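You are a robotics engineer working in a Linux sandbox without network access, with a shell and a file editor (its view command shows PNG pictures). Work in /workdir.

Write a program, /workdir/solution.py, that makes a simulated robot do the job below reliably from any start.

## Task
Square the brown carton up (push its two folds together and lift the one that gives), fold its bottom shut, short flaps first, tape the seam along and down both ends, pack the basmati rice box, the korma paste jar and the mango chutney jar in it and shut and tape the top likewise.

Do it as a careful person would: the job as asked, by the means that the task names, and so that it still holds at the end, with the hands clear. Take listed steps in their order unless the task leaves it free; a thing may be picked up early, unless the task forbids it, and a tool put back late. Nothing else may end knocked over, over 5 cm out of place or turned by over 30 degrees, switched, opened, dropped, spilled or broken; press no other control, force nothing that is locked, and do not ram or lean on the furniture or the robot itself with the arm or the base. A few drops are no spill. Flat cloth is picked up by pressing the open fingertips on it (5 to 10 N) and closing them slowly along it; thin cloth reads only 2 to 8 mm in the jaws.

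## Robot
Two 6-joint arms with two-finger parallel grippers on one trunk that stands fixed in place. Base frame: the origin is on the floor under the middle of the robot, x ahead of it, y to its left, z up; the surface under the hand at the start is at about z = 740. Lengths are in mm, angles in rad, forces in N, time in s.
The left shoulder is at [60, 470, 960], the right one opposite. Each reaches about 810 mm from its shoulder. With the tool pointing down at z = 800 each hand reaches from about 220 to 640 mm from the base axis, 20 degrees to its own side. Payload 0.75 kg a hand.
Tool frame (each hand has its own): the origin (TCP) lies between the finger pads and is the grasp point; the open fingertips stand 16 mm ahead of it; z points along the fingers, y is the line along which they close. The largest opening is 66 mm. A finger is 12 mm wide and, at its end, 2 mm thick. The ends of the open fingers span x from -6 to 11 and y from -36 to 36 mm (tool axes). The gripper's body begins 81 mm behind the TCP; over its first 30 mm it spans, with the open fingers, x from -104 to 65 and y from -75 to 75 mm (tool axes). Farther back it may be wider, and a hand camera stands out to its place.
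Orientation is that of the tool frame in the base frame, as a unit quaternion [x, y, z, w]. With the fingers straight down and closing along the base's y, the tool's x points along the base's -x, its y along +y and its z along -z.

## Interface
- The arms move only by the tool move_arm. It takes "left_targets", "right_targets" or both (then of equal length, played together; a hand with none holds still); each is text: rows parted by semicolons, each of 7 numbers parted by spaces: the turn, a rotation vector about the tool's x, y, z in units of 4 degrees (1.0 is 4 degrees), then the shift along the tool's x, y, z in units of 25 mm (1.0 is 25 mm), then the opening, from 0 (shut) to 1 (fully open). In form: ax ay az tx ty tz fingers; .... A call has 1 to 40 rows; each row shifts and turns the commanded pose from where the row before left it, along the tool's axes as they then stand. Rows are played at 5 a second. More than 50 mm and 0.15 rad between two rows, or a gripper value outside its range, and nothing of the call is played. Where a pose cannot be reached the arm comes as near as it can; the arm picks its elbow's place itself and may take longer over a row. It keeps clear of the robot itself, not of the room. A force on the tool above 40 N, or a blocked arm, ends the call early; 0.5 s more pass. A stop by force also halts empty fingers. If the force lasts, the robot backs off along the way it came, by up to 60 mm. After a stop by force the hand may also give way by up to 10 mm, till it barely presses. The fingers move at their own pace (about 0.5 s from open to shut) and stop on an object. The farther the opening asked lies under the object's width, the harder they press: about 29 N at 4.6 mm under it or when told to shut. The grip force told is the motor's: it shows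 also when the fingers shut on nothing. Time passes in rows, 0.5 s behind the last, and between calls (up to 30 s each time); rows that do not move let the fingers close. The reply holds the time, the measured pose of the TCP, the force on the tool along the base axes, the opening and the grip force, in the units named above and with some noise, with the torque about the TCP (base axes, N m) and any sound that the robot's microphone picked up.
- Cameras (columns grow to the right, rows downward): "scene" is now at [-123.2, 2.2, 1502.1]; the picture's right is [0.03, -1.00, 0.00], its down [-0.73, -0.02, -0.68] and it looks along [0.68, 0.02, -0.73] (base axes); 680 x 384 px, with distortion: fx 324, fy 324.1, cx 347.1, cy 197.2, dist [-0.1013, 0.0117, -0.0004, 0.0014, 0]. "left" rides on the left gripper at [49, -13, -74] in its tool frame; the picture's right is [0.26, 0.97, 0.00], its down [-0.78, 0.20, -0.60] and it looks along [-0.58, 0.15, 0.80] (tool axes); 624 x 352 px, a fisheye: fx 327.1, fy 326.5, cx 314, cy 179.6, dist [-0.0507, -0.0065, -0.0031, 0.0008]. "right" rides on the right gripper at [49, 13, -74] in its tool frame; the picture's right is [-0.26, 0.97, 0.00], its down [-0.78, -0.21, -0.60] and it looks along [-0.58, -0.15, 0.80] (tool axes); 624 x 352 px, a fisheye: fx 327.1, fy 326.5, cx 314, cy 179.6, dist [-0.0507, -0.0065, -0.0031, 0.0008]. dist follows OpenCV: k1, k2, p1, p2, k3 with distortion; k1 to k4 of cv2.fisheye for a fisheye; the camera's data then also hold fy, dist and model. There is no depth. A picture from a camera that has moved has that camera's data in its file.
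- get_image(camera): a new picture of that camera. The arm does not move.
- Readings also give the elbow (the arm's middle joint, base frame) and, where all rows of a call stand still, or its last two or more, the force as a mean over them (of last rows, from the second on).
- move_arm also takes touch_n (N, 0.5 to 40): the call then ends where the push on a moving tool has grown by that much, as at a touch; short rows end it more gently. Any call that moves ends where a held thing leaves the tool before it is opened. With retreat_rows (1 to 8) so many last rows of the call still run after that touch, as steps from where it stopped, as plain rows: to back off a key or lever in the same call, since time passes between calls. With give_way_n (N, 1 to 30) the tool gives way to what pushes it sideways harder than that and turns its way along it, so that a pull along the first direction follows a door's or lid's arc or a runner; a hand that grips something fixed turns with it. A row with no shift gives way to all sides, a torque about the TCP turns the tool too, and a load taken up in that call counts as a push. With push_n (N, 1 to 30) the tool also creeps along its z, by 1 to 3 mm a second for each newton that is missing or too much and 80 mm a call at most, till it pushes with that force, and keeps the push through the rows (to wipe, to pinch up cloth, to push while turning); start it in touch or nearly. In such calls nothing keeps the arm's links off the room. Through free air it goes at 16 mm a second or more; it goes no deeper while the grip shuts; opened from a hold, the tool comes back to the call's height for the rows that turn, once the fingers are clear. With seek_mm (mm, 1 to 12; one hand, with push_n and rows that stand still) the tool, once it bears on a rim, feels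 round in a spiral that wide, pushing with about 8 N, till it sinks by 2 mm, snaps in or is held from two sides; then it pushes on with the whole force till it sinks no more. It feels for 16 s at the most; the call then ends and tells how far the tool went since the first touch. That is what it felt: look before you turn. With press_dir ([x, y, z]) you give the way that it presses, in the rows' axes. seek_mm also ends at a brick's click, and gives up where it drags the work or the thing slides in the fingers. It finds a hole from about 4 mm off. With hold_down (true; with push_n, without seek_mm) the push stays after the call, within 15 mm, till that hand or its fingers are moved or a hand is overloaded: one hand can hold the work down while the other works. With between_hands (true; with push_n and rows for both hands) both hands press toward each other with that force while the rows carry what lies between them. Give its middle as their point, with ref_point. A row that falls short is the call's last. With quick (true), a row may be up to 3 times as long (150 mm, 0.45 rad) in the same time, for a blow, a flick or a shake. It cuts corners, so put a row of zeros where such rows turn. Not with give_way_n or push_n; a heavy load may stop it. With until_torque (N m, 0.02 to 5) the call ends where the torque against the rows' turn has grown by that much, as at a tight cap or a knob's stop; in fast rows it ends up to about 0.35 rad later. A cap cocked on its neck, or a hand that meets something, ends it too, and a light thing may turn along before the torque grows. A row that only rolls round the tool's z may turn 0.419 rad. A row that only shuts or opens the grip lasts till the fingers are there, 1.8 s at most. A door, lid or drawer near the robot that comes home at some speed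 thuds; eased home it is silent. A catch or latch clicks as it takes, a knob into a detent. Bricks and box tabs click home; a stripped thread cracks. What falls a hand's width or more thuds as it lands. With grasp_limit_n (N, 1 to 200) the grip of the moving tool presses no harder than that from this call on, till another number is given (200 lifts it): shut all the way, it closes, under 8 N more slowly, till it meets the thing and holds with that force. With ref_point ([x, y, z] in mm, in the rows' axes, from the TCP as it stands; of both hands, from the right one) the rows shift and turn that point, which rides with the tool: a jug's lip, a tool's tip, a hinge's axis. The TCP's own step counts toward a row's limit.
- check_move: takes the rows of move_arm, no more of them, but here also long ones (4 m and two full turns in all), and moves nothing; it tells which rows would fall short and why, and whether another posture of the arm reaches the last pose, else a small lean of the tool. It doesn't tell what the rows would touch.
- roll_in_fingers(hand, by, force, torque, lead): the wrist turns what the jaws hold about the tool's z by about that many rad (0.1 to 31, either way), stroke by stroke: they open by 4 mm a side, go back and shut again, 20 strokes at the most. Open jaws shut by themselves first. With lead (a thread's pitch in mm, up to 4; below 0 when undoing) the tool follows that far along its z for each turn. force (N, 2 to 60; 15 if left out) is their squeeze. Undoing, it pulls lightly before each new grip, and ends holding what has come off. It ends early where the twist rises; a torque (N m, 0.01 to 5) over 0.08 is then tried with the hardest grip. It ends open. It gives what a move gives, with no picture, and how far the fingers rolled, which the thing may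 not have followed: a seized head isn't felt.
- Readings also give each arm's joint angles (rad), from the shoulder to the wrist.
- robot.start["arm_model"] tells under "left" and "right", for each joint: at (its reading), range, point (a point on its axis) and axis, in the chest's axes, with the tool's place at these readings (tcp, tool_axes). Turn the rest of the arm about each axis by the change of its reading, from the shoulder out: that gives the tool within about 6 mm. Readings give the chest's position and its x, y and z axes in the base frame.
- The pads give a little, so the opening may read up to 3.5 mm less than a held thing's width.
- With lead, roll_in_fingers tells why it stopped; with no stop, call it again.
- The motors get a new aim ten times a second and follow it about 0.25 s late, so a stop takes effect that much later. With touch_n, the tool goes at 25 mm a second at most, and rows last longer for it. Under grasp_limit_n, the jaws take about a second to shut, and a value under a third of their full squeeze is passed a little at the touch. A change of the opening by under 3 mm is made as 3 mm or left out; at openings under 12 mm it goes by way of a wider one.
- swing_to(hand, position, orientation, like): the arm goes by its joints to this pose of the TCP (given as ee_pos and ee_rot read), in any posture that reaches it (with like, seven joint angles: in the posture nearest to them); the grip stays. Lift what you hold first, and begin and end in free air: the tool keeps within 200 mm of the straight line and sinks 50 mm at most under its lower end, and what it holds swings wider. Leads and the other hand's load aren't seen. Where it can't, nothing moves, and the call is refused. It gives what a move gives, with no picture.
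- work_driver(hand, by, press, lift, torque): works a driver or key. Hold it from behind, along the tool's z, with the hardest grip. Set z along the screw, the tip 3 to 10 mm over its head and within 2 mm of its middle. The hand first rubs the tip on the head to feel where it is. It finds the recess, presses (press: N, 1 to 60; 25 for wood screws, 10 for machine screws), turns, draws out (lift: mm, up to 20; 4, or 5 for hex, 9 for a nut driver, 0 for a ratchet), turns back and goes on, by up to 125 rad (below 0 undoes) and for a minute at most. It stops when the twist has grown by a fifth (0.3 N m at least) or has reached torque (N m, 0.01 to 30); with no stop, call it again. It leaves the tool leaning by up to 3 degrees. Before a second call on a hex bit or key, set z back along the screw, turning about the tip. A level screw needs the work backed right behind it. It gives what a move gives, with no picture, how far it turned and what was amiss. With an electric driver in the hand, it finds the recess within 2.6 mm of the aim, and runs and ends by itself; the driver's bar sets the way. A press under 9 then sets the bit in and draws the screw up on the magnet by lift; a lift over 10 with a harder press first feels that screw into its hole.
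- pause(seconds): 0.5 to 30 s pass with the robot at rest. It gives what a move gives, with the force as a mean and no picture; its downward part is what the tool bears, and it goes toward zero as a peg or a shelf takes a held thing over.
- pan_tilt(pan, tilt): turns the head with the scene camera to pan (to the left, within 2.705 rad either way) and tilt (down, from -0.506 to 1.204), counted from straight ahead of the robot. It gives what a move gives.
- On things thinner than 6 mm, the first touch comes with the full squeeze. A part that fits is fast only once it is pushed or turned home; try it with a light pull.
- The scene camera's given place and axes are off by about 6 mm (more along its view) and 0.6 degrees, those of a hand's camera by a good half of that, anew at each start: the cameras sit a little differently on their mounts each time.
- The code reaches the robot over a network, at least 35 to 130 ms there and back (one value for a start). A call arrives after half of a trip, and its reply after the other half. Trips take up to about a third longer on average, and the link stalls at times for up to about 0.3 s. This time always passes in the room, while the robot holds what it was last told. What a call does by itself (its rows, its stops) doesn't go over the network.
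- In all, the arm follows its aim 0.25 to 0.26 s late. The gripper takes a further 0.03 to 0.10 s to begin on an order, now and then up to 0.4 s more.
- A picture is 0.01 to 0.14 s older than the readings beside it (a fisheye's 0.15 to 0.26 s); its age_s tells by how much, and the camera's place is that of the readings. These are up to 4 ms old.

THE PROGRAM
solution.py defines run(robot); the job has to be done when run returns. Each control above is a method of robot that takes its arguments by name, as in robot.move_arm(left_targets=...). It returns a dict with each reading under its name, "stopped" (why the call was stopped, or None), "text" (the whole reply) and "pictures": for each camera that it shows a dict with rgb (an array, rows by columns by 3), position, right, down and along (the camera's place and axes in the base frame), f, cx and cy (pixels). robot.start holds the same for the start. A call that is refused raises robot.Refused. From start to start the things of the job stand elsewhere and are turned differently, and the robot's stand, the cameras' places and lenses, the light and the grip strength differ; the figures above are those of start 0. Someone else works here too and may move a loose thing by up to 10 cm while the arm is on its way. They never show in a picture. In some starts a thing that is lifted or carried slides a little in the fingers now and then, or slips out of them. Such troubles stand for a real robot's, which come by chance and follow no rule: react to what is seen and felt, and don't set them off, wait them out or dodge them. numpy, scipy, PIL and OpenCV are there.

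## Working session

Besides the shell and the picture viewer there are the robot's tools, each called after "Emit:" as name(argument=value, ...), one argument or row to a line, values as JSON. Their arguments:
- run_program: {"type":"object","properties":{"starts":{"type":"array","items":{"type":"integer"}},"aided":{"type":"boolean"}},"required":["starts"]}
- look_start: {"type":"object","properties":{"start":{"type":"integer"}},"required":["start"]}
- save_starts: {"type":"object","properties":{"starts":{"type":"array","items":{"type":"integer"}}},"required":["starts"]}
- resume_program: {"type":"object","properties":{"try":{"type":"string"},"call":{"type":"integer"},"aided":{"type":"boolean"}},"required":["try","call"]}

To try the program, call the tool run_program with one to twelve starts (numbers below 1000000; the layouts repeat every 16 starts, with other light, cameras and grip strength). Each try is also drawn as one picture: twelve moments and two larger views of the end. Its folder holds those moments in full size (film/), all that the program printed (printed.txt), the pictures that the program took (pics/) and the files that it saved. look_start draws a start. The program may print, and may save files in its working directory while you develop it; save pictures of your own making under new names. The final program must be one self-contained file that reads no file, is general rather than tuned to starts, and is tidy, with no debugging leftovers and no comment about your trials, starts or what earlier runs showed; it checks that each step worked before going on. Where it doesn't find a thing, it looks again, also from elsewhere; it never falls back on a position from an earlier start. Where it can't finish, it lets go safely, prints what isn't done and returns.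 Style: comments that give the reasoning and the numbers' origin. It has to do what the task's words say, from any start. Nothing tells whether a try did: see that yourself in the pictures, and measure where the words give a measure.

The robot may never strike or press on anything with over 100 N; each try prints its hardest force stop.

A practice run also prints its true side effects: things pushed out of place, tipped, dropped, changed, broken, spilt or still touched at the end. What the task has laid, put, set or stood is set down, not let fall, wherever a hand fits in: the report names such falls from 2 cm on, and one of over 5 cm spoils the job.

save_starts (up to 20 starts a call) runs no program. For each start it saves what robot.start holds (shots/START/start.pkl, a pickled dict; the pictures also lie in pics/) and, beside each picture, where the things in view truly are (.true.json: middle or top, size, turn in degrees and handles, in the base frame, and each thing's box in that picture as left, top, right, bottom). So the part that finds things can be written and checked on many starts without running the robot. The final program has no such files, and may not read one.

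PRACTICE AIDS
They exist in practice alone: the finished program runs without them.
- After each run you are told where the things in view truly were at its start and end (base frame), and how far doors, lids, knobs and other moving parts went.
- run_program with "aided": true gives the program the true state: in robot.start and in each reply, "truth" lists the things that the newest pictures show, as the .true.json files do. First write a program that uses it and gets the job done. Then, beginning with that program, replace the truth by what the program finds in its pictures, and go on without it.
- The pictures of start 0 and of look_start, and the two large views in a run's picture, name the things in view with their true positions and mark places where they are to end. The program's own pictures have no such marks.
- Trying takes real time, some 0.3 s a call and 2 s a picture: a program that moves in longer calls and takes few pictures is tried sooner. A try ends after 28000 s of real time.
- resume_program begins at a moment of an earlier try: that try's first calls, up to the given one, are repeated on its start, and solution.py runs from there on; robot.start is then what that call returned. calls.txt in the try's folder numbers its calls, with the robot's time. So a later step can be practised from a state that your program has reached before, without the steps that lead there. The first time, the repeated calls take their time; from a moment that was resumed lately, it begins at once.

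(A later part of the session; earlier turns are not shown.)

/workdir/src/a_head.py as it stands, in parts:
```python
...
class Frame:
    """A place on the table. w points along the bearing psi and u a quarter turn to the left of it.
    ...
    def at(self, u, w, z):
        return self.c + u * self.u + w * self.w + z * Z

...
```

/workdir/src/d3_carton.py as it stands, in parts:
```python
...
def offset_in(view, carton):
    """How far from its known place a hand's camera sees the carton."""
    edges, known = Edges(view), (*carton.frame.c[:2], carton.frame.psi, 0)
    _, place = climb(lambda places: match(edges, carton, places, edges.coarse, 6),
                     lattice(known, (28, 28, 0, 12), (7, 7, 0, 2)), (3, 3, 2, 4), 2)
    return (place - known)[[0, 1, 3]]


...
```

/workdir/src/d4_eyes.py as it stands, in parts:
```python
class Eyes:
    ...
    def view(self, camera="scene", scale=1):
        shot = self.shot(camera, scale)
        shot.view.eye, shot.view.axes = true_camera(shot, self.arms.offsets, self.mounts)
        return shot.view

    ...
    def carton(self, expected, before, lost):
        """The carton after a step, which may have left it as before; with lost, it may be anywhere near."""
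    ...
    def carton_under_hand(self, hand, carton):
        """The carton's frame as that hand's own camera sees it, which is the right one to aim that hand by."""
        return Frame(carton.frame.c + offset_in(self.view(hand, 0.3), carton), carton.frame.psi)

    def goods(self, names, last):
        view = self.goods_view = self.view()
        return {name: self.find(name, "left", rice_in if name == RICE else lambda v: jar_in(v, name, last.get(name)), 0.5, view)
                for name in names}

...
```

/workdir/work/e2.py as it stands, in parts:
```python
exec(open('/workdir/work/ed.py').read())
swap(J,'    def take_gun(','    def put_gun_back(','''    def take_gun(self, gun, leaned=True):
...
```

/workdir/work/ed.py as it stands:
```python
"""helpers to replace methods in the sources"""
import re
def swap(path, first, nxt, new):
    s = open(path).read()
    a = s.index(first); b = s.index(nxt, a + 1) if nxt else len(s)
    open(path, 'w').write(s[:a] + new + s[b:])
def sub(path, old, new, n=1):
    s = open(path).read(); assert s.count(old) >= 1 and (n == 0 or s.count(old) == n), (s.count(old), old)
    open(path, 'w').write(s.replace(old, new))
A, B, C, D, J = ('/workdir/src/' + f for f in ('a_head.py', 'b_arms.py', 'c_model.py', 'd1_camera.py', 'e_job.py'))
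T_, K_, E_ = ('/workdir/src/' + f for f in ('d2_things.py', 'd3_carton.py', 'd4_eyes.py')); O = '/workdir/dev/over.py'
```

```bash
cd /workdir && python3 - <<'E'
exec(open('/workdir/work/ed.py').read())
sub(E_,'''        """The carton's frame as that hand's own camera sees it, which is the right one to aim that hand by."""
        return Frame(carton.frame.c + offset_in(self.view(hand, 0.3), carton), carton.frame.psi)
''','''        """The carton's frame as that hand's own camera sees it, which is the right one to aim that hand by.

        From over the seam it sees mostly lengthwise edges, so only the offset across them is sure.
        """
        frame = carton.frame
        return Frame(frame.at(0, offset_in(self.view(hand, 0.3), carton) @ frame.w, 0), frame.psi)
''')
E
sed -n 1,106p src/a_head.py; cat src/c_model.py
```

```text
"""Squares the brown carton, shuts and tapes its bottom, packs it, and shuts and tapes its top.

Lengths are in mm and angles in degrees, in the robot's base frame.
"""
from collections import Counter, namedtuple
from contextlib import suppress
from itertools import product

import cv2
import numpy as np
from scipy import ndimage, spatial
from scipy.spatial.transform import Rotation

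X, Y, Z = np.eye(3)
HANDS = ("left", "right")
SIDE = {"left": 1, "right": -1}
TABLE = 740.0


class Setback(Exception):
    """A step did not go as planned; the job lets go, looks again and goes on from what it sees."""


class Slip(Setback):
    """Something that the jaws held has left them."""


class GiveUp(Exception):
    """The job cannot be carried on."""


# ------------------------------------------------------------------------------------------------
# Geometry
# ------------------------------------------------------------------------------------------------

def vec(*numbers):
    return np.array(numbers, float)


def norm(v):
    return float(np.linalg.norm(v))


def unit(v):
    return np.asarray(v, float) / np.linalg.norm(v)


def level(v):
    return vec(v[0], v[1], 0)


def sin(degrees):
    return np.sin(np.radians(degrees))


def cos(degrees):
    return np.cos(np.radians(degrees))


def heading(degrees):
    return vec(cos(degrees), sin(degrees), 0)


def bearing(v):
    return float(np.degrees(np.arctan2(v[1], v[0])))


def wrap(degrees, period=360):
    return (degrees + period / 2) % period - period / 2


def turn(axis, degrees):
    return Rotation.from_rotvec(unit(axis) * np.radians(degrees)).as_matrix()


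def angle_between(first, second):
    return float(np.degrees(Rotation.from_matrix(first.T @ second).magnitude()))


def tool_axes(fingers, jaws):
    """The tool's axes with its fingers along one direction, closing as nearly as may be along another."""
    z = unit(fingers)
    y = unit(jaws - z * (jaws @ z))
    return np.column_stack([np.cross(y, z), y, z])


class Frame:
    """A place on the table. w points along the bearing psi and u a quarter turn to the left of it.

    For the carton, u runs along its long walls toward the left hand's end, w away from the robot.
    """

    def __init__(self, centre, psi):
        self.c, self.psi = level(centre), float(psi)
        self.w, self.u = heading(psi), heading(psi + 90)

    def at(self, u, w, z):
        return self.c + u * self.u + w * self.w + z * Z

    def local(self, point):
        d = point - self.c
        return vec(d @ self.u, d @ self.w, d[2])

    def near(self, other, mm, degrees):
        return norm(self.c - other.c) <= mm and abs(wrap(self.psi - other.psi)) <= degrees


# ------------------------------------------------------------------------------------------------
# The things of the job, as measured
# ------------------------------------------------------------------------------------------------

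HALF_LONG, HALF_SHORT, CARD = 110, 75, 3.5     # half the carton's inside, and the card's thickness
HALF_WALL, FLAP = 51, 76
SHORT_DROP = 4                                 # the short flaps hinge one card's thickness under the long ones
LYING, BOTTOM_UP, ON_SIDE, UPRIGHT = "lying", "bottom up", "on its side", "upright"
# Height of the upper long flaps' hinges: on its open top flaps, and on its shut bottom.
HINGE = {BOTTOM_UP: TABLE + 177, UPRIGHT: TABLE + 105}
SHUT = {BOTTOM_UP: (90,) * 4 + (0,) * 4, UPRIGHT: (90,) * 8}


class Carton(namedtuple("Carton", "stance frame shear flaps")):
    """Shear is the angle at the left fold: 2 when flat, 90 when square.

    Flaps are the bottom's left, right, front and back, then the top's: 0 in line with the wall,
    90 shut. The frame is at the middle of the lowest wall when lying, else at the carton's middle.
    """


Good = namedtuple("Good", "p yaw")
RICE, KORMA, MANGO = "rice box", "korma jar", "mango jar"
GOODS = (RICE, KORMA, MANGO)
RICE_HALF, JAR_RADIUS, LID_RADIUS = (52.5, 23), 27, 22
GOOD_TOP, LYING_HALF = TABLE + 66, 33          # all three are equally high


def discs(name, middle, yaw):
    """Middles of the jar-sized discs that cover a thing: the rice box counts as three in a row."""
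    return [middle + along * heading(yaw) for along in ((-32, 0, 32) if name == RICE else (0,))]


class Gun(Frame):
    """The tape gun on its side, w running from the handle toward the roller. Flipped, with its side plate up, it is mirrored."""

    def __init__(self, centre, psi, flipped=False):
        super().__init__(centre, psi)
        self.flipped, self.u = flipped, -self.u if flipped else self.u


HANDLE_U, HANDLE_W, HANDLE_HALF, HANDLE_TOP = -17, (-156, -30), 11, TABLE + 44
HANDLE_END, NOSE = -130, 152                   # w of the hindmost grip and of the roller's front
ROLL = (10, 38)                                # (u, w) of the roll's axle
# The right hand holds the handle with its fingers leaned toward the roller, which is then here in the tool's axes.
GUN_LEAN = 45
ROLLER, ROLLER_AXLE, ROLLER_RADIUS = turn(Y, -GUN_LEAN) @ vec(186, 35, 12), turn(Y, -GUN_LEAN) @ Z, 13
SAG = 4                                        # the gun's nose droops by this angle, so it is gripped as much the other way
LEANED = turn(Z, 180) @ DOWN @ turn(Y, GUN_LEAN + SAG)
TWIST = 7                                      # pressed on a wall, the gun twists in the jaws by this angle
TAPE_DOWN = 52                                 # the roller's way down each end; the tape reaches some 15 mm farther
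```

```bash
cd /workdir && ./bld patience=99 loud=tape:1
```

```text
(no output)
```

Emit:
run_program(
  starts=[149,152,153,154,155,156,157,158,159,160,161,162],
  aided=true,
)

```text
start 149: the program ran to its end; ended at 1107 s after 510 calls; force stops 0; side effects: none; picture: runs/171_start149/film.png
truly, at the start (base frame, mm): brown carton middle [477.0, -84.0, 742.0], turned -108.0 degrees; basmati rice box middle [664.0, 201.0, 773.0], turned -175.0 degrees; brown carton inside top [435.0, -70.0, 818.0], turned -108.0 degrees; korma paste jar middle [383.0, 107.0, 773.0], turned -79.0 degrees; mango chutney jar middle [548.0, 132.0, 773.0], turned 138.0 degrees; lid middle [383.0, 107.0, 802.0], turned -79.0 degrees; red tree stand middle [535.0, 710.0, 855.0], turned -90.0 degrees; brown carton front bottom flap middle [393.0, -57.0, 742.0], turned to 0.0 degrees (shut 90.0, open 0.0); brown carton left bottom flap middle [407.0, -25.0, 748.0], turned to 0.0 degrees (shut 90.0, open 0.0); brown carton back bottom flap middle [347.0, -200.0, 751.0], turned to 0.0 degrees (shut 90.0, open 0.0); wooden bead middle [430.0, 530.0, 752.0], turned 90.0 degrees; brown carton left wall middle [488.0, -50.0, 748.0], turned to 2.0 degrees (shut 90.0, open 0.0); brown carton back wall middle [432.0, -227.0, 751.0], turned to 178.0 degrees (shut 90.0, open 0.0); wooden bead middle [430.0, 468.0, 752.0], turned 90.0 degrees; wooden bead middle [492.0, 499.0, 752.0], turned 90.0 degrees; lid middle [548.0, 132.0, 802.0], turned 138.0 degrees
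truly, at the end (base frame, mm): brown carton middle [391.0, 9.0, 792.0], turned -32.0 degrees; wooden bead middle [430.0, 468.0, 752.0], turned 90.0 degrees; wooden bead middle [430.0, 406.0, 752.0], turned 90.0 degrees; wooden bead middle [430.0, 530.0, 752.0], turned 90.0 degrees; wooden bead middle [492.0, 437.0, 752.0], turned 90.0 degrees; wooden bead middle [492.0, 499.0, 752.0], turned 90.0 degrees; gold star middle [495.0, 345.0, 777.0], turned -90.0 degrees; red tape gun middle [509.0, -504.0, 769.0], turned 21.0 degrees; white candle middle [582.0, 463.0, 773.0], turned 90.0 degrees; red candle middle [582.0, 508.0, 773.0], turned 90.0 degrees; white candle middle [582.0, 418.0, 773.0], turned 90.0 degrees; red candle middle [582.0, 373.0, 773.0], turned 90.0 degrees; red candle middle [627.0, 463.0, 773.0], turned 90.0 degrees; candle holder middle [605.0, 440.0, 748.0], turned -90.0 degrees; red candle middle [627.0, 508.0, 773.0], turned 90.0 degrees; white candle middle [627.0, 418.0, 773.0], turned 90.0 degrees
truly, parts that move: brown carton front bottom flap turns from 90 (shut) to 0 (open) degrees: 0 at the start, -3.6 to 90.3 on the way, 90 at the end; brown carton left bottom flap turns from 90 (shut) to 0 (open) degrees: 0 at the start, 0 to 150 on the way, 89.7 at the end; brown carton back bottom flap turns from 90 (shut) to 0 (open) degrees: 0 at the start, -4.1 to 90.3 on the way, 90 at the end; brown carton left wall turns from 90 (shut) to 0 (open) degrees: 2 at the start, 2 to 135 on the way, 87.4 at the end; brown carton back wall turns from 90 (shut) to 0 (open) degrees: 178 at the start, 45 to 178 on the way, 92.6 at the end; brown carton left top flap turns from 90 (shut) to 0 (open) degrees: 0 at the start, -74.2 to 111.2 on the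 way, 90 at the end; brown carton front top flap turns from 90 (shut) to 0 (open) degrees: 0 at the start, -75.7 to 90.3 on the way, 90.3 at the end; brown carton back top flap turns from 90 (shut) to 0 (open) degrees: 0 at the start, -76.4 to 90.4 on the way, 90.2 at the end

start 152: the program ran to its end; ended at 1176 s after 544 calls; force stops 0; side effects: none; picture: runs/171_start152/film.png
truly, at the start (base frame, mm): basmati rice box middle [599.0, 126.0, 773.0], turned 9.0 degrees; brown carton inside top [396.0, -111.0, 818.0], turned -117.0 degrees; korma paste jar middle [477.0, 81.0, 773.0], turned 10.0 degrees; mango chutney jar middle [314.0, 87.0, 773.0], turned -32.0 degrees; lid middle [314.0, 87.0, 802.0], turned -32.0 degrees; brown carton back bottom flap middle [288.0, -224.0, 751.0], turned to 0.0 degrees (shut 90.0, open 0.0); lid middle [477.0, 81.0, 802.0], turned 10.0 degrees; brown carton front bottom flap middle [357.0, -90.0, 742.0], turned to 0.0 degrees (shut 90.0, open 0.0); brown carton back wall middle [367.0, -264.0, 751.0], turned to 178.0 degrees (shut 90.0, open 0.0); brown carton left bottom flap middle [376.0, -61.0, 748.0], turned to 0.0 degrees (shut 90.0, open 0.0); brown carton left wall middle [452.0, -100.0, 748.0], turned to 2.0 degrees (shut 90.0, open 0.0); gold star middle [445.0, 295.0, 777.0], turned -90.0 degrees; brown carton back top flap middle [446.0, -305.0, 751.0], turned to 0.0 degrees (shut 90.0, open 0.0); brown carton front top flap middle [515.0, -172.0, 742.0], turned to 0.0 degrees (shut 90.0, open 0.0); brown carton left top flap middle [527.0, -139.0, 748.0], turned to 0.0 degrees (shut 90.0, open 0.0); wooden bead middle [380.0, 356.0, 752.0], turned 90.0 degrees
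truly, at the end (base frame, mm): brown carton middle [396.0, 9.0, 792.0], turned -33.0 degrees; wooden bead middle [380.0, 480.0, 752.0], turned 90.0 degrees; wooden bead middle [380.0, 418.0, 752.0], turned 90.0 degrees; wooden bead middle [380.0, 356.0, 752.0], turned 90.0 degrees; wooden bead middle [442.0, 449.0, 752.0], turned 90.0 degrees; red tape gun middle [449.0, -495.0, 769.0], turned 16.0 degrees; wooden bead middle [442.0, 387.0, 752.0], turned 90.0 degrees; gold star middle [445.0, 295.0, 777.0], turned -90.0 degrees; red candle middle [532.0, 458.0, 773.0], turned 90.0 degrees; white candle middle [532.0, 413.0, 773.0], turned 90.0 degrees; white candle middle [532.0, 368.0, 773.0], turned 90.0 degrees; red candle middle [532.0, 323.0, 773.0], turned 90.0 degrees; red candle middle [577.0, 458.0, 773.0], turned 90.0 degrees; red tree stand middle [485.0, 660.0, 855.0], turned -90.0 degrees; red candle middle [577.0, 413.0, 773.0], turned 90.0 degrees; candle holder middle [555.0, 390.0, 748.0], turned -90.0 degrees
truly, parts that move: brown carton back bottom flap turns from 90 (shut) to 0 (open) degrees: 0 at the start, -2.7 to 90.5 on the way, 90 at the end; brown carton front bottom flap turns from 90 (shut) to 0 (open) degrees: 0 at the start, -1.2 to 90.5 on the way, 90 at the end; brown carton back wall turns from 90 (shut) to 0 (open) degrees: 178 at the start, 45 to 178 on the way, 92.6 at the end; brown carton left bottom flap turns from 90 (shut) to 0 (open) degrees: 0 at the start, -1.1 to 149.5 on the way, 89.7 at the end; brown carton left wall turns from 90 (shut) to 0 (open) degrees: 2 at the start, 2 to 135 on the way, 87.4 at the end; brown carton back top flap turns from 90 (shut) to 0 (open) degrees: 0 at the start, -77.2 to 90.4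 on the way, 90.2 at the end; brown carton front top flap turns from 90 (shut) to 0 (open) degrees: 0 at the start, -75.7 to 90.3 on the way, 90.3 at the end; brown carton left top flap turns from 90 (shut) to 0 (open) degrees: 0 at the start, -72.7 to 109 on the way, 90 at the end

start 153: the program ran to its end; ended at 459 s after 270 calls; force stops 1, the hardest at 40 N; side effects: kit carton back bottom is still touched; picture: runs/171_start153/film.png
truly, at the start (base frame, mm): basmati rice box middle [588.0, 188.0, 773.0], turned -128.0 degrees; brown carton inside top [424.0, -82.0, 818.0], turned -109.0 degrees; korma paste jar middle [471.0, 200.0, 773.0], turned 116.0 degrees; mango chutney jar middle [387.0, 139.0, 773.0], turned -82.0 degrees; brown carton front bottom flap middle [382.0, -67.0, 742.0], turned to 0.0 degrees (shut 90.0, open 0.0); brown carton left bottom flap middle [398.0, -35.0, 748.0], turned to 0.0 degrees (shut 90.0, open 0.0); brown carton back bottom flap middle [333.0, -209.0, 751.0], turned to 0.0 degrees (shut 90.0, open 0.0); lid middle [387.0, 139.0, 802.0], turned -82.0 degrees; brown carton left wall middle [478.0, -63.0, 748.0], turned to 2.0 degrees (shut 90.0, open 0.0); brown carton back wall middle [417.0, -238.0, 751.0], turned to 178.0 degrees (shut 90.0, open 0.0); brown carton left top flap middle [558.0, -91.0, 748.0], turned to 0.0 degrees (shut 90.0, open 0.0); brown carton front top flap middle [550.0, -126.0, 742.0], turned to 0.0 degrees (shut 90.0, open 0.0); lid middle [471.0, 200.0, 802.0], turned 116.0 degrees; brown carton back top flap middle [501.0, -267.0, 751.0], turned to 0.0 degrees (shut 90.0, open 0.0); carton leaflet middle [728.0, -167.0, 873.0], turned -90.0 degrees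; red tape gun middle [447.0, -453.0, 769.0], turned 15.0 degrees
truly, at the end (base frame, mm): brown carton middle [359.0, -221.0, 933.0], turned 48.0 degrees; basmati rice box middle [283.0, 233.0, 773.0], turned 91.0 degrees; korma paste jar middle [502.0, 233.0, 773.0], turned 118.0 degrees; mango chutney jar middle [366.0, 223.0, 773.0], turned -83.0 degrees; brown carton left top flap middle [331.0, -376.0, 913.0], turned to -0.7 degrees (shut 90.0, open 0.0); brown carton left wall middle [269.0, -318.0, 916.0], turned to 88.0 degrees (shut 90.0, open 0.0); brown carton front top flap middle [424.0, -281.0, 930.0], turned to -0.9 degrees (shut 90.0, open 0.0); brown carton left bottom flap middle [252.0, -257.0, 902.0], turned to 80.6 degrees (shut 90.0, open 0.0); wooden bead middle [380.0, 456.0, 752.0], turned 90.0 degrees; wooden bead middle [380.0, 518.0, 752.0], turned 90.0 degrees; brown carton front bottom flap middle [294.0, -161.0, 936.0], turned to -0.1 degrees (shut 90.0, open 0.0); brown carton back wall middle [309.0, -267.0, 795.0], turned to 92.0 degrees (shut 90.0, open 0.0); gold star middle [445.0, 395.0, 777.0], turned -90.0 degrees; red tape gun middle [447.0, -453.0, 769.0], turned 15.0 degrees; wooden bead middle [380.0, 580.0, 752.0], turned 90.0 degrees; wooden bead middle [442.0, 487.0, 752.0], turned 90.0 degrees
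truly, parts that move: brown carton front bottom flap turns from 90 (shut) to 0 (open) degrees: 0 at the start, -0.1 to 7.8 on the way, -0.1 at the end; brown carton left bottom flap turns from 90 (shut) to 0 (open) degrees: 0 at the start, 0 to 143.7 on the way, 80.6 at the end; brown carton back bottom flap turns from 90 (shut) to 0 (open) degrees: 0 at the start, -2.6 to 2.3 on the way, 1.1 at the end; brown carton left wall turns from 90 (shut) to 0 (open) degrees: 2 at the start, 2 to 135 on the way, 88 at the end; brown carton back wall turns from 90 (shut) to 0 (open) degrees: 178 at the start, 45 to 178 on the way, 92 at the end; brown carton left top flap turns from 90 (shut) to 0 (open) degrees: 0 at the start, -0.7 to 0 on the way, -0.7 at the end; brown carton front top flap turns from 90 (shut) to 0 (open) degrees: 0 at the start, -1.3 to 7 on the way, -0.9 at the end; brown carton back top flap turns from 90 (shut) to 0 (open) degrees: 0 at the start, -0.4 to 1.8 on the way, 1.3 at the end

start 154: the program ran to its end; ended at 1071 s after 491 calls; force stops 0; side effects: none; picture: runs/171_start154/film.png
truly, at the start (base frame, mm): brown carton middle [445.0, -55.0, 742.0], turned -90.0 degrees; basmati rice box middle [572.0, 280.0, 773.0], turned 40.0 degrees; brown carton inside top [400.0, -55.0, 818.0], turned -90.0 degrees; korma paste jar middle [610.0, 165.0, 773.0], turned 123.0 degrees; mango chutney jar middle [447.0, 241.0, 773.0], turned -113.0 degrees; lid middle [447.0, 241.0, 802.0], turned -113.0 degrees; brown carton front bottom flap middle [356.0, -55.0, 742.0], turned to 0.0 degrees (shut 90.0, open 0.0); brown carton left bottom flap middle [360.0, -20.0, 748.0], turned to 0.0 degrees (shut 90.0, open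 0.0); brown carton back bottom flap middle [356.0, -205.0, 751.0], turned to 0.0 degrees (shut 90.0, open 0.0); brown carton left wall middle [445.0, -20.0, 748.0], turned to 2.0 degrees (shut 90.0, open 0.0); brown carton back wall middle [445.0, -205.0, 751.0], turned to 178.0 degrees (shut 90.0, open 0.0); gold star middle [445.0, 395.0, 777.0], turned -90.0 degrees; brown carton left top flap middle [530.0, -20.0, 748.0], turned to 0.0 degrees (shut 90.0, open 0.0); brown carton front top flap middle [534.0, -55.0, 742.0], turned to 0.0 degrees (shut 90.0, open 0.0); brown carton back top flap middle [534.0, -205.0, 751.0], turned to 0.0 degrees (shut 90.0, open 0.0); wooden bead middle [380.0, 456.0, 752.0], turned 90.0 degrees
truly, at the end (base frame, mm): brown carton middle [389.0, 15.0, 792.0], turned -31.0 degrees; wooden bead middle [380.0, 456.0, 752.0], turned 90.0 degrees; wooden bead middle [380.0, 518.0, 752.0], turned 90.0 degrees; gold star middle [445.0, 395.0, 777.0], turned -90.0 degrees; wooden bead middle [380.0, 580.0, 752.0], turned 90.0 degrees; wooden bead middle [442.0, 487.0, 752.0], turned 90.0 degrees; red tape gun middle [458.0, -469.0, 769.0], turned 11.0 degrees; wooden bead middle [442.0, 549.0, 752.0], turned 90.0 degrees; white candle middle [532.0, 468.0, 773.0], turned 90.0 degrees; white candle middle [532.0, 513.0, 773.0], turned 90.0 degrees; red candle middle [532.0, 423.0, 773.0], turned 90.0 degrees; red candle middle [532.0, 558.0, 773.0], turned 90.0 degrees; white candle middle [577.0, 468.0, 773.0], turned 90.0 degrees; red candle middle [577.0, 513.0, 773.0], turned 90.0 degrees; white candle middle [577.0, 423.0, 773.0], turned 90.0 degrees; candle holder middle [555.0, 490.0, 748.0], turned -90.0 degrees
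truly, parts that move: brown carton front bottom flap turns from 90 (shut) to 0 (open) degrees: 0 at the start, -0.8 to 90.4 on the way, 90 at the end; brown carton left bottom flap turns from 90 (shut) to 0 (open) degrees: 0 at the start, -0.5 to 150.2 on the way, 89.7 at the end; brown carton back bottom flap turns from 90 (shut) to 0 (open) degrees: 0 at the start, -2.8 to 90.3 on the way, 90 at the end; brown carton left wall turns from 90 (shut) to 0 (open) degrees: 2 at the start, 2 to 135 on the way, 87.4 at the end; brown carton back wall turns from 90 (shut) to 0 (open) degrees: 178 at the start, 45 to 178 on the way, 92.6 at the end; brown carton left top flap turns from 90 (shut) to 0 (open) degrees: 0 at the start, -73.3 to 109.7 on the way, 90 at the end; brown carton front top flap turns from 90 (shut) to 0 (open) degrees: 0 at the start, -73.9 to 90.3 on the way, 90.3 at the end; brown carton back top flap turns from 90 (shut) to 0 (open) degrees: 0 at the start, -78.5 to 90.4 on the way, 90.2 at the end

start 155: the program ran to its end; ended at 1062 s after 479 calls; force stops 0; side effects: none; picture: runs/171_start155/film.png
truly, at the start (base frame, mm): brown carton middle [362.0, -162.0, 742.0], turned -69.0 degrees; basmati rice box middle [507.0, 96.0, 773.0], turned 36.0 degrees; brown carton inside top [320.0, -178.0, 818.0], turned -69.0 degrees; korma paste jar middle [386.0, 29.0, 773.0], turned -58.0 degrees; mango chutney jar middle [531.0, 242.0, 773.0], turned -148.0 degrees; lid middle [386.0, 29.0, 802.0], turned -58.0 degrees; brown carton back wall middle [415.0, -302.0, 751.0], turned to 178.0 degrees (shut 90.0, open 0.0); brown carton left wall middle [349.0, -129.0, 748.0], turned to 2.0 degrees (shut 90.0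, open 0.0); brown carton back top flap middle [498.0, -270.0, 751.0], turned to 0.0 degrees (shut 90.0, open 0.0); brown carton back bottom flap middle [332.0, -334.0, 751.0], turned to 0.0 degrees (shut 90.0, open 0.0); brown carton front top flap middle [445.0, -130.0, 742.0], turned to 0.0 degrees (shut 90.0, open 0.0); brown carton front bottom flap middle [279.0, -194.0, 742.0], turned to 0.0 degrees (shut 90.0, open 0.0); brown carton left top flap middle [429.0, -99.0, 748.0], turned to 0.0 degrees (shut 90.0, open 0.0); brown carton left bottom flap middle [270.0, -159.0, 748.0], turned to 0.0 degrees (shut 90.0, open 0.0); lid middle [531.0, 242.0, 802.0], turned -148.0 degrees; gold star middle [445.0, 295.0, 777.0], turned -90.0 degrees
truly, at the end (base frame, mm): brown carton middle [384.0, 30.0, 792.0], turned -29.0 degrees; wooden bead middle [380.0, 480.0, 752.0], turned 90.0 degrees; wooden bead middle [380.0, 418.0, 752.0], turned 90.0 degrees; wooden bead middle [380.0, 356.0, 752.0], turned 90.0 degrees; wooden bead middle [442.0, 449.0, 752.0], turned 90.0 degrees; wooden bead middle [442.0, 387.0, 752.0], turned 90.0 degrees; red tape gun middle [495.0, -542.0, 769.0], turned 1.0 degrees; gold star middle [445.0, 295.0, 777.0], turned -90.0 degrees; red candle middle [532.0, 458.0, 773.0], turned 90.0 degrees; white candle middle [532.0, 413.0, 773.0], turned 90.0 degrees; white candle middle [532.0, 368.0, 773.0], turned 90.0 degrees; red tree stand middle [485.0, 660.0, 855.0], turned -90.0 degrees; red candle middle [532.0, 323.0, 773.0], turned 90.0 degrees; red candle middle [577.0, 458.0, 773.0], turned 90.0 degrees; red candle middle [577.0, 413.0, 773.0], turned 90.0 degrees; candle holder middle [555.0, 390.0, 748.0], turned -90.0 degrees
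truly, parts that move: brown carton back wall turns from 90 (shut) to 0 (open) degrees: 178 at the start, 45 to 178 on the way, 92.6 at the end; brown carton left wall turns from 90 (shut) to 0 (open) degrees: 2 at the start, 2 to 135 on the way, 87.4 at the end; brown carton back top flap turns from 90 (shut) to 0 (open) degrees: 0 at the start, -79.8 to 90.4 on the way, 90.2 at the end; brown carton back bottom flap turns from 90 (shut) to 0 (open) degrees: 0 at the start, -3.3 to 90.5 on the way, 90 at the end; brown carton front top flap turns from 90 (shut) to 0 (open) degrees: 0 at the start, -72.7 to 90.3 on the way, 90.3 at the end; brown carton front bottom flap turns from 90 (shut) to 0 (open) degrees: 0 at the start, -3.3 to 90.5 on the way, 90 at the end; brown carton left top flap turns from 90 (shut) to 0 (open) degrees: 0 at the start, -74.1 to 108.6 on the way, 90 at the end; brown carton left bottom flap turns from 90 (shut) to 0 (open) degrees: 0 at the start, 0 to 150.4 on the way, 89.7 at the end

start 156: the program ran to its end; ended at 1078 s after 483 calls; force stops 0; side effects: none; picture: runs/171_start156/film.png
truly, at the start (base frame, mm): brown carton middle [445.0, -205.0, 742.0], turned -90.0 degrees; basmati rice box middle [308.0, 101.0, 773.0], turned 82.0 degrees; brown carton inside top [400.0, -205.0, 818.0], turned -90.0 degrees; korma paste jar middle [505.0, 160.0, 773.0], turned 32.0 degrees; mango chutney jar middle [455.0, 0.0, 773.0], turned -84.0 degrees; lid middle [455.0, 0.0, 802.0], turned -84.0 degrees; brown carton back wall middle [445.0, -355.0, 751.0], turned to 178.0 degrees (shut 90.0, open 0.0); lid middle [505.0, 160.0, 802.0], turned 32.0 degrees; brown carton back top flap middle [534.0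, -355.0, 751.0], turned to 0.0 degrees (shut 90.0, open 0.0); brown carton back bottom flap middle [356.0, -355.0, 751.0], turned to 0.0 degrees (shut 90.0, open 0.0); gold star middle [445.0, 245.0, 777.0], turned -90.0 degrees; brown carton front top flap middle [534.0, -205.0, 742.0], turned to 0.0 degrees (shut 90.0, open 0.0); brown carton left wall middle [445.0, -170.0, 748.0], turned to 2.0 degrees (shut 90.0, open 0.0); brown carton front bottom flap middle [356.0, -205.0, 742.0], turned to 0.0 degrees (shut 90.0, open 0.0); brown carton left top flap middle [530.0, -170.0, 748.0], turned to 0.0 degrees (shut 90.0, open 0.0); brown carton left bottom flap middle [360.0, -170.0, 748.0], turned to 0.0 degrees (shut 90.0, open 0.0)
truly, at the end (base frame, mm): brown carton middle [394.0, 12.0, 792.0], turned -32.0 degrees; wooden bead middle [380.0, 430.0, 752.0], turned 90.0 degrees; wooden bead middle [380.0, 368.0, 752.0], turned 90.0 degrees; wooden bead middle [442.0, 399.0, 752.0], turned 90.0 degrees; wooden bead middle [380.0, 306.0, 752.0], turned 90.0 degrees; wooden bead middle [442.0, 337.0, 752.0], turned 90.0 degrees; red tape gun middle [459.0, -617.0, 769.0], turned 7.0 degrees; red candle middle [532.0, 408.0, 773.0], turned 90.0 degrees; red tree stand middle [485.0, 610.0, 855.0], turned -90.0 degrees; white candle middle [532.0, 363.0, 773.0], turned 90.0 degrees; gold star middle [445.0, 245.0, 777.0], turned -90.0 degrees; white candle middle [532.0, 318.0, 773.0], turned 90.0 degrees; red candle middle [577.0, 408.0, 773.0], turned 90.0 degrees; red candle middle [577.0, 363.0, 773.0], turned 90.0 degrees; red candle middle [532.0, 273.0, 773.0], turned 90.0 degrees; candle holder middle [555.0, 340.0, 748.0], turned -90.0 degrees
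truly, parts that move: brown carton back wall turns from 90 (shut) to 0 (open) degrees: 178 at the start, 45 to 178 on the way, 92.6 at the end; brown carton back top flap turns from 90 (shut) to 0 (open) degrees: 0 at the start, -79 to 90.4 on the way, 90.2 at the end; brown carton back bottom flap turns from 90 (shut) to 0 (open) degrees: 0 at the start, -3 to 90.5 on the way, 90 at the end; brown carton front top flap turns from 90 (shut) to 0 (open) degrees: 0 at the start, -74.4 to 90.3 on the way, 90.3 at the end; brown carton left wall turns from 90 (shut) to 0 (open) degrees: 2 at the start, 2 to 135 on the way, 87.4 at the end; brown carton front bottom flap turns from 90 (shut) to 0 (open) degrees: 0 at the start, -0.1 to 90.5 on the way, 90 at the end; brown carton left top flap turns from 90 (shut) to 0 (open) degrees: 0 at the start, -73.4 to 111.4 on the way, 90 at the end; brown carton left bottom flap turns from 90 (shut) to 0 (open) degrees: 0 at the start, 0 to 149.7 on the way, 89.7 at the end

start 157: the program ran to its end; ended at 980 s after 444 calls; force stops 0; side effects: none; picture: runs/171_start157/film.png
truly, at the start (base frame, mm): brown carton middle [445.0, -55.0, 742.0], turned -90.0 degrees; basmati rice box middle [524.0, 259.0, 773.0], turned -13.0 degrees; brown carton inside top [400.0, -55.0, 818.0], turned -90.0 degrees; korma paste jar middle [334.0, 209.0, 773.0], turned 10.0 degrees; mango chutney jar middle [411.0, 149.0, 773.0], turned 102.0 degrees; lid middle [334.0, 209.0, 802.0], turned 10.0 degrees; lid middle [411.0, 149.0, 802.0], turned 102.0 degrees; gold star middle [445.0, 395.0, 777.0], turned -90.0 degrees; red candle middle [532.0, 423.0, 773.0], turned 90.0 degrees; wooden bead middle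 [380.0, 456.0, 752.0], turned 90.0 degrees; brown carton left bottom flap middle [360.0, -20.0, 748.0], turned to 0.0 degrees (shut 90.0, open 0.0); brown carton front bottom flap middle [356.0, -55.0, 742.0], turned to 0.0 degrees (shut 90.0, open 0.0); white candle middle [577.0, 423.0, 773.0], turned 90.0 degrees; white candle middle [532.0, 468.0, 773.0], turned 90.0 degrees; wooden bead middle [442.0, 487.0, 752.0], turned 90.0 degrees; brown carton back bottom flap middle [356.0, -205.0, 751.0], turned to 0.0 degrees (shut 90.0, open 0.0)
truly, at the end (base frame, mm): brown carton middle [394.0, 13.0, 792.0], turned -32.0 degrees; wooden bead middle [380.0, 456.0, 752.0], turned 90.0 degrees; wooden bead middle [380.0, 518.0, 752.0], turned 90.0 degrees; gold star middle [445.0, 395.0, 777.0], turned -90.0 degrees; wooden bead middle [380.0, 580.0, 752.0], turned 90.0 degrees; wooden bead middle [442.0, 487.0, 752.0], turned 90.0 degrees; red tape gun middle [467.0, -469.0, 769.0], turned 10.0 degrees; wooden bead middle [442.0, 549.0, 752.0], turned 90.0 degrees; white candle middle [532.0, 468.0, 773.0], turned 90.0 degrees; white candle middle [532.0, 513.0, 773.0], turned 90.0 degrees; red candle middle [532.0, 423.0, 773.0], turned 90.0 degrees; red candle middle [532.0, 558.0, 773.0], turned 90.0 degrees; white candle middle [577.0, 468.0, 773.0], turned 90.0 degrees; red candle middle [577.0, 513.0, 773.0], turned 90.0 degrees; white candle middle [577.0, 423.0, 773.0], turned 90.0 degrees; candle holder middle [555.0, 490.0, 748.0], turned -90.0 degrees
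truly, parts that move: brown carton left bottom flap turns from 90 (shut) to 0 (open) degrees: 0 at the start, 0 to 150.9 on the way, 89.7 at the end; brown carton front bottom flap turns from 90 (shut) to 0 (open) degrees: 0 at the start, -0.9 to 90.4 on the way, 90 at the end; brown carton back bottom flap turns from 90 (shut) to 0 (open) degrees: 0 at the start, -2.6 to 90.5 on the way, 90 at the end; brown carton left wall turns from 90 (shut) to 0 (open) degrees: 2 at the start, 2 to 135 on the way, 88.6 at the end; brown carton front top flap turns from 90 (shut) to 0 (open) degrees: 0 at the start, -76.2 to 90.3 on the way, 90.3 at the end; brown carton left top flap turns from 90 (shut) to 0 (open) degrees: 0 at the start, -72.8 to 110.1 on the way, 90 at the end; brown carton back wall turns from 90 (shut) to 0 (open) degrees: 178 at the start, 45 to 178 on the way, 91.4 at the end; brown carton back top flap turns from 90 (shut) to 0 (open) degrees: 0 at the start, -79 to 90.4 on the way, 90.2 at the end

start 158: the program ran to its end; ended at 1068 s after 481 calls; force stops 0; side effects: kit rice broken; picture: runs/171_start158/film.png
truly, at the start (base frame, mm): basmati rice box middle [484.0, 146.0, 773.0], turned 132.0 degrees; brown carton inside top [400.0, -105.0, 818.0], turned -90.0 degrees; korma paste jar middle [313.0, 103.0, 773.0], turned 172.0 degrees; mango chutney jar middle [619.0, 138.0, 773.0], turned -79.0 degrees; lid middle [313.0, 103.0, 802.0], turned 172.0 degrees; brown carton front bottom flap middle [356.0, -105.0, 742.0], turned to 0.0 degrees (shut 90.0, open 0.0); brown carton left bottom flap middle [360.0, -70.0, 748.0], turned to 0.0 degrees (shut 90.0, open 0.0); brown carton back bottom flap middle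 [356.0, -255.0, 751.0], turned to 0.0 degrees (shut 90.0, open 0.0); brown carton left wall middle [445.0, -70.0, 748.0], turned to 2.0 degrees (shut 90.0, open 0.0); brown carton back wall middle [445.0, -255.0, 751.0], turned to 178.0 degrees (shut 90.0, open 0.0); brown carton left top flap middle [530.0, -70.0, 748.0], turned to 0.0 degrees (shut 90.0, open 0.0); brown carton front top flap middle [534.0, -105.0, 742.0], turned to 0.0 degrees (shut 90.0, open 0.0); brown carton back top flap middle [534.0, -255.0, 751.0], turned to 0.0 degrees (shut 90.0, open 0.0); gold star middle [445.0, 345.0, 777.0], turned -90.0 degrees; lid middle [619.0, 138.0, 802.0], turned -79.0 degrees
truly, at the end (base frame, mm): brown carton middle [393.0, 14.0, 792.0], turned -31.0 degrees; wooden bead middle [380.0, 468.0, 752.0], turned 90.0 degrees; wooden bead middle [380.0, 530.0, 752.0], turned 90.0 degrees; wooden bead middle [380.0, 406.0, 752.0], turned 90.0 degrees; wooden bead middle [442.0, 499.0, 752.0], turned 90.0 degrees; wooden bead middle [442.0, 437.0, 752.0], turned 90.0 degrees; red tape gun middle [459.0, -521.0, 769.0], turned 9.0 degrees; gold star middle [445.0, 345.0, 777.0], turned -90.0 degrees; white candle middle [532.0, 463.0, 773.0], turned 90.0 degrees; red candle middle [532.0, 508.0, 773.0], turned 90.0 degrees; white candle middle [532.0, 418.0, 773.0], turned 90.0 degrees; red candle middle [532.0, 373.0, 773.0], turned 90.0 degrees; red candle middle [577.0, 463.0, 773.0], turned 90.0 degrees; red candle middle [577.0, 508.0, 773.0], turned 90.0 degrees; white candle middle [577.0, 418.0, 773.0], turned 90.0 degrees; candle holder middle [555.0, 440.0, 748.0], turned -90.0 degrees
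truly, parts that move: brown carton front bottom flap turns from 90 (shut) to 0 (open) degrees: 0 at the start, -0.1 to 90.7 on the way, 90 at the end; brown carton left bottom flap turns from 90 (shut) to 0 (open) degrees: 0 at the start, 0 to 150.8 on the way, 89.7 at the end; brown carton back bottom flap turns from 90 (shut) to 0 (open) degrees: 0 at the start, -2.6 to 90.7 on the way, 90 at the end; brown carton left wall turns from 90 (shut) to 0 (open) degrees: 2 at the start, 2 to 135 on the way, 89.1 at the end; brown carton back wall turns from 90 (shut) to 0 (open) degrees: 178 at the start, 45 to 178 on the way, 90.9 at the end; brown carton left top flap turns from 90 (shut) to 0 (open) degrees: 0 at the start, -72.2 to 110.3 on the way, 90 at the end; brown carton front top flap turns from 90 (shut) to 0 (open) degrees: 0 at the start, -75.5 to 90.3 on the way, 90.3 at the end; brown carton back top flap turns from 90 (shut) to 0 (open) degrees: 0 at the start, -76.2 to 90.5 on the way, 90.2 at the end

start 159: the program ran to its end; ended at 1093 s after 506 calls; force stops 0; side effects: none; picture: runs/171_start159/film.png
truly, at the start (base frame, mm): brown carton middle [437.0, -145.0, 742.0], turned -89.0 degrees; basmati rice box middle [556.0, 176.0, 773.0], turned -138.0 degrees; brown carton inside top [392.0, -146.0, 818.0], turned -89.0 degrees; korma paste jar middle [387.0, 24.0, 773.0], turned 79.0 degrees; mango chutney jar middle [299.0, 35.0, 773.0], turned 11.0 degrees; lid middle [299.0, 35.0, 802.0], turned 11.0 degrees; lid middle [387.0, 24.0, 802.0], turned 79.0 degrees; gold star middle [445.0, 245.0, 777.0], turned -90.0 degrees; brown carton back bottom flap middle [350.0, -296.0, 751.0], turned to 0.0 degrees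 (shut 90.0, open 0.0); brown carton left bottom flap middle [352.0, -111.0, 748.0], turned to 0.0 degrees (shut 90.0, open 0.0); brown carton front bottom flap middle [348.0, -146.0, 742.0], turned to 0.0 degrees (shut 90.0, open 0.0); brown carton back wall middle [439.0, -295.0, 751.0], turned to 178.0 degrees (shut 90.0, open 0.0); brown carton left wall middle [436.0, -110.0, 748.0], turned to 2.0 degrees (shut 90.0, open 0.0); wooden bead middle [380.0, 306.0, 752.0], turned 90.0 degrees; red candle middle [532.0, 273.0, 773.0], turned 90.0 degrees; brown carton back top flap middle [528.0, -294.0, 751.0], turned to 0.0 degrees (shut 90.0, open 0.0)
truly, at the end (base frame, mm): brown carton middle [387.0, 16.0, 792.0], turned -30.0 degrees; wooden bead middle [380.0, 430.0, 752.0], turned 90.0 degrees; wooden bead middle [380.0, 368.0, 752.0], turned 90.0 degrees; wooden bead middle [442.0, 399.0, 752.0], turned 90.0 degrees; wooden bead middle [380.0, 306.0, 752.0], turned 90.0 degrees; wooden bead middle [442.0, 337.0, 752.0], turned 90.0 degrees; red candle middle [532.0, 408.0, 773.0], turned 90.0 degrees; red tree stand middle [485.0, 610.0, 855.0], turned -90.0 degrees; white candle middle [532.0, 363.0, 773.0], turned 90.0 degrees; gold star middle [445.0, 245.0, 777.0], turned -90.0 degrees; white candle middle [532.0, 318.0, 773.0], turned 90.0 degrees; red candle middle [577.0, 408.0, 773.0], turned 90.0 degrees; red candle middle [577.0, 363.0, 773.0], turned 90.0 degrees; red candle middle [532.0, 273.0, 773.0], turned 90.0 degrees; candle holder middle [555.0, 340.0, 748.0], turned -90.0 degrees; red tape gun middle [555.0, -608.0, 769.0], turned 15.0 degrees
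truly, parts that move: brown carton back bottom flap turns from 90 (shut) to 0 (open) degrees: 0 at the start, -2.9 to 90.6 on the way, 90 at the end; brown carton left bottom flap turns from 90 (shut) to 0 (open) degrees: 0 at the start, 0 to 150.8 on the way, 89.9 at the end; brown carton front bottom flap turns from 90 (shut) to 0 (open) degrees: 0 at the start, 0 to 90.6 on the way, 90 at the end; brown carton back wall turns from 90 (shut) to 0 (open) degrees: 178 at the start, 45 to 178 on the way, 91.4 at the end; brown carton left wall turns from 90 (shut) to 0 (open) degrees: 2 at the start, 2 to 135 on the way, 88.6 at the end; brown carton back top flap turns from 90 (shut) to 0 (open) degrees: 0 at the start, -77.8 to 90.4 on the way, 90.2 at the end; brown carton left top flap turns from 90 (shut) to 0 (open) degrees: 0 at the start, -73 to 109.4 on the way, 90 at the end; brown carton front top flap turns from 90 (shut) to 0 (open) degrees: 0 at the start, -74.6 to 90.3 on the way, 90.3 at the end

start 160: the program ran to its end; ended at 1096 s after 511 calls; force stops 0; side effects: none; picture: runs/171_start160/film.png
truly, at the start (base frame, mm): basmati rice box middle [599.0, 146.0, 773.0], turned 169.0 degrees; brown carton inside top [360.0, -138.0, 818.0], turned -99.0 degrees; korma paste jar middle [384.0, 104.0, 773.0], turned -155.0 degrees; mango chutney jar middle [480.0, 38.0, 773.0], turned 110.0 degrees; lid middle [384.0, 104.0, 802.0], turned -155.0 degrees; brown carton left bottom flap middle [326.0, -97.0, 748.0], turned to 0.0 degrees (shut 90.0, open 0.0); brown carton front bottom flap middle [317.0, -131.0, 742.0], turned to 0.0 degrees (shut 90.0, open 0.0); brown carton left wall middle [410.0, -111.0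, 748.0], turned to 2.0 degrees (shut 90.0, open 0.0); lid middle [480.0, 38.0, 802.0], turned 110.0 degrees; brown carton back bottom flap middle [293.0, -279.0, 751.0], turned to 0.0 degrees (shut 90.0, open 0.0); brown carton back wall middle [380.0, -293.0, 751.0], turned to 178.0 degrees (shut 90.0, open 0.0); brown carton left top flap middle [494.0, -125.0, 748.0], turned to 0.0 degrees (shut 90.0, open 0.0); gold star middle [445.0, 295.0, 777.0], turned -90.0 degrees; brown carton front top flap middle [492.0, -160.0, 742.0], turned to 0.0 degrees (shut 90.0, open 0.0); wooden bead middle [380.0, 356.0, 752.0], turned 90.0 degrees; brown carton back top flap middle [468.0, -308.0, 751.0], turned to 0.0 degrees (shut 90.0, open 0.0)
truly, at the end (base frame, mm): brown carton middle [386.0, 17.0, 792.0], turned -31.0 degrees; wooden bead middle [380.0, 480.0, 752.0], turned 90.0 degrees; wooden bead middle [380.0, 418.0, 752.0], turned 90.0 degrees; wooden bead middle [380.0, 356.0, 752.0], turned 90.0 degrees; wooden bead middle [442.0, 449.0, 752.0], turned 90.0 degrees; red tape gun middle [446.0, -522.0, 769.0], turned 2.0 degrees; wooden bead middle [442.0, 387.0, 752.0], turned 90.0 degrees; gold star middle [445.0, 295.0, 777.0], turned -90.0 degrees; red candle middle [532.0, 458.0, 773.0], turned 90.0 degrees; white candle middle [532.0, 413.0, 773.0], turned 90.0 degrees; white candle middle [532.0, 368.0, 773.0], turned 90.0 degrees; red tree stand middle [485.0, 660.0, 855.0], turned -90.0 degrees; red candle middle [532.0, 323.0, 773.0], turned 90.0 degrees; red candle middle [577.0, 458.0, 773.0], turned 90.0 degrees; red candle middle [577.0, 413.0, 773.0], turned 90.0 degrees; candle holder middle [555.0, 390.0, 748.0], turned -90.0 degrees
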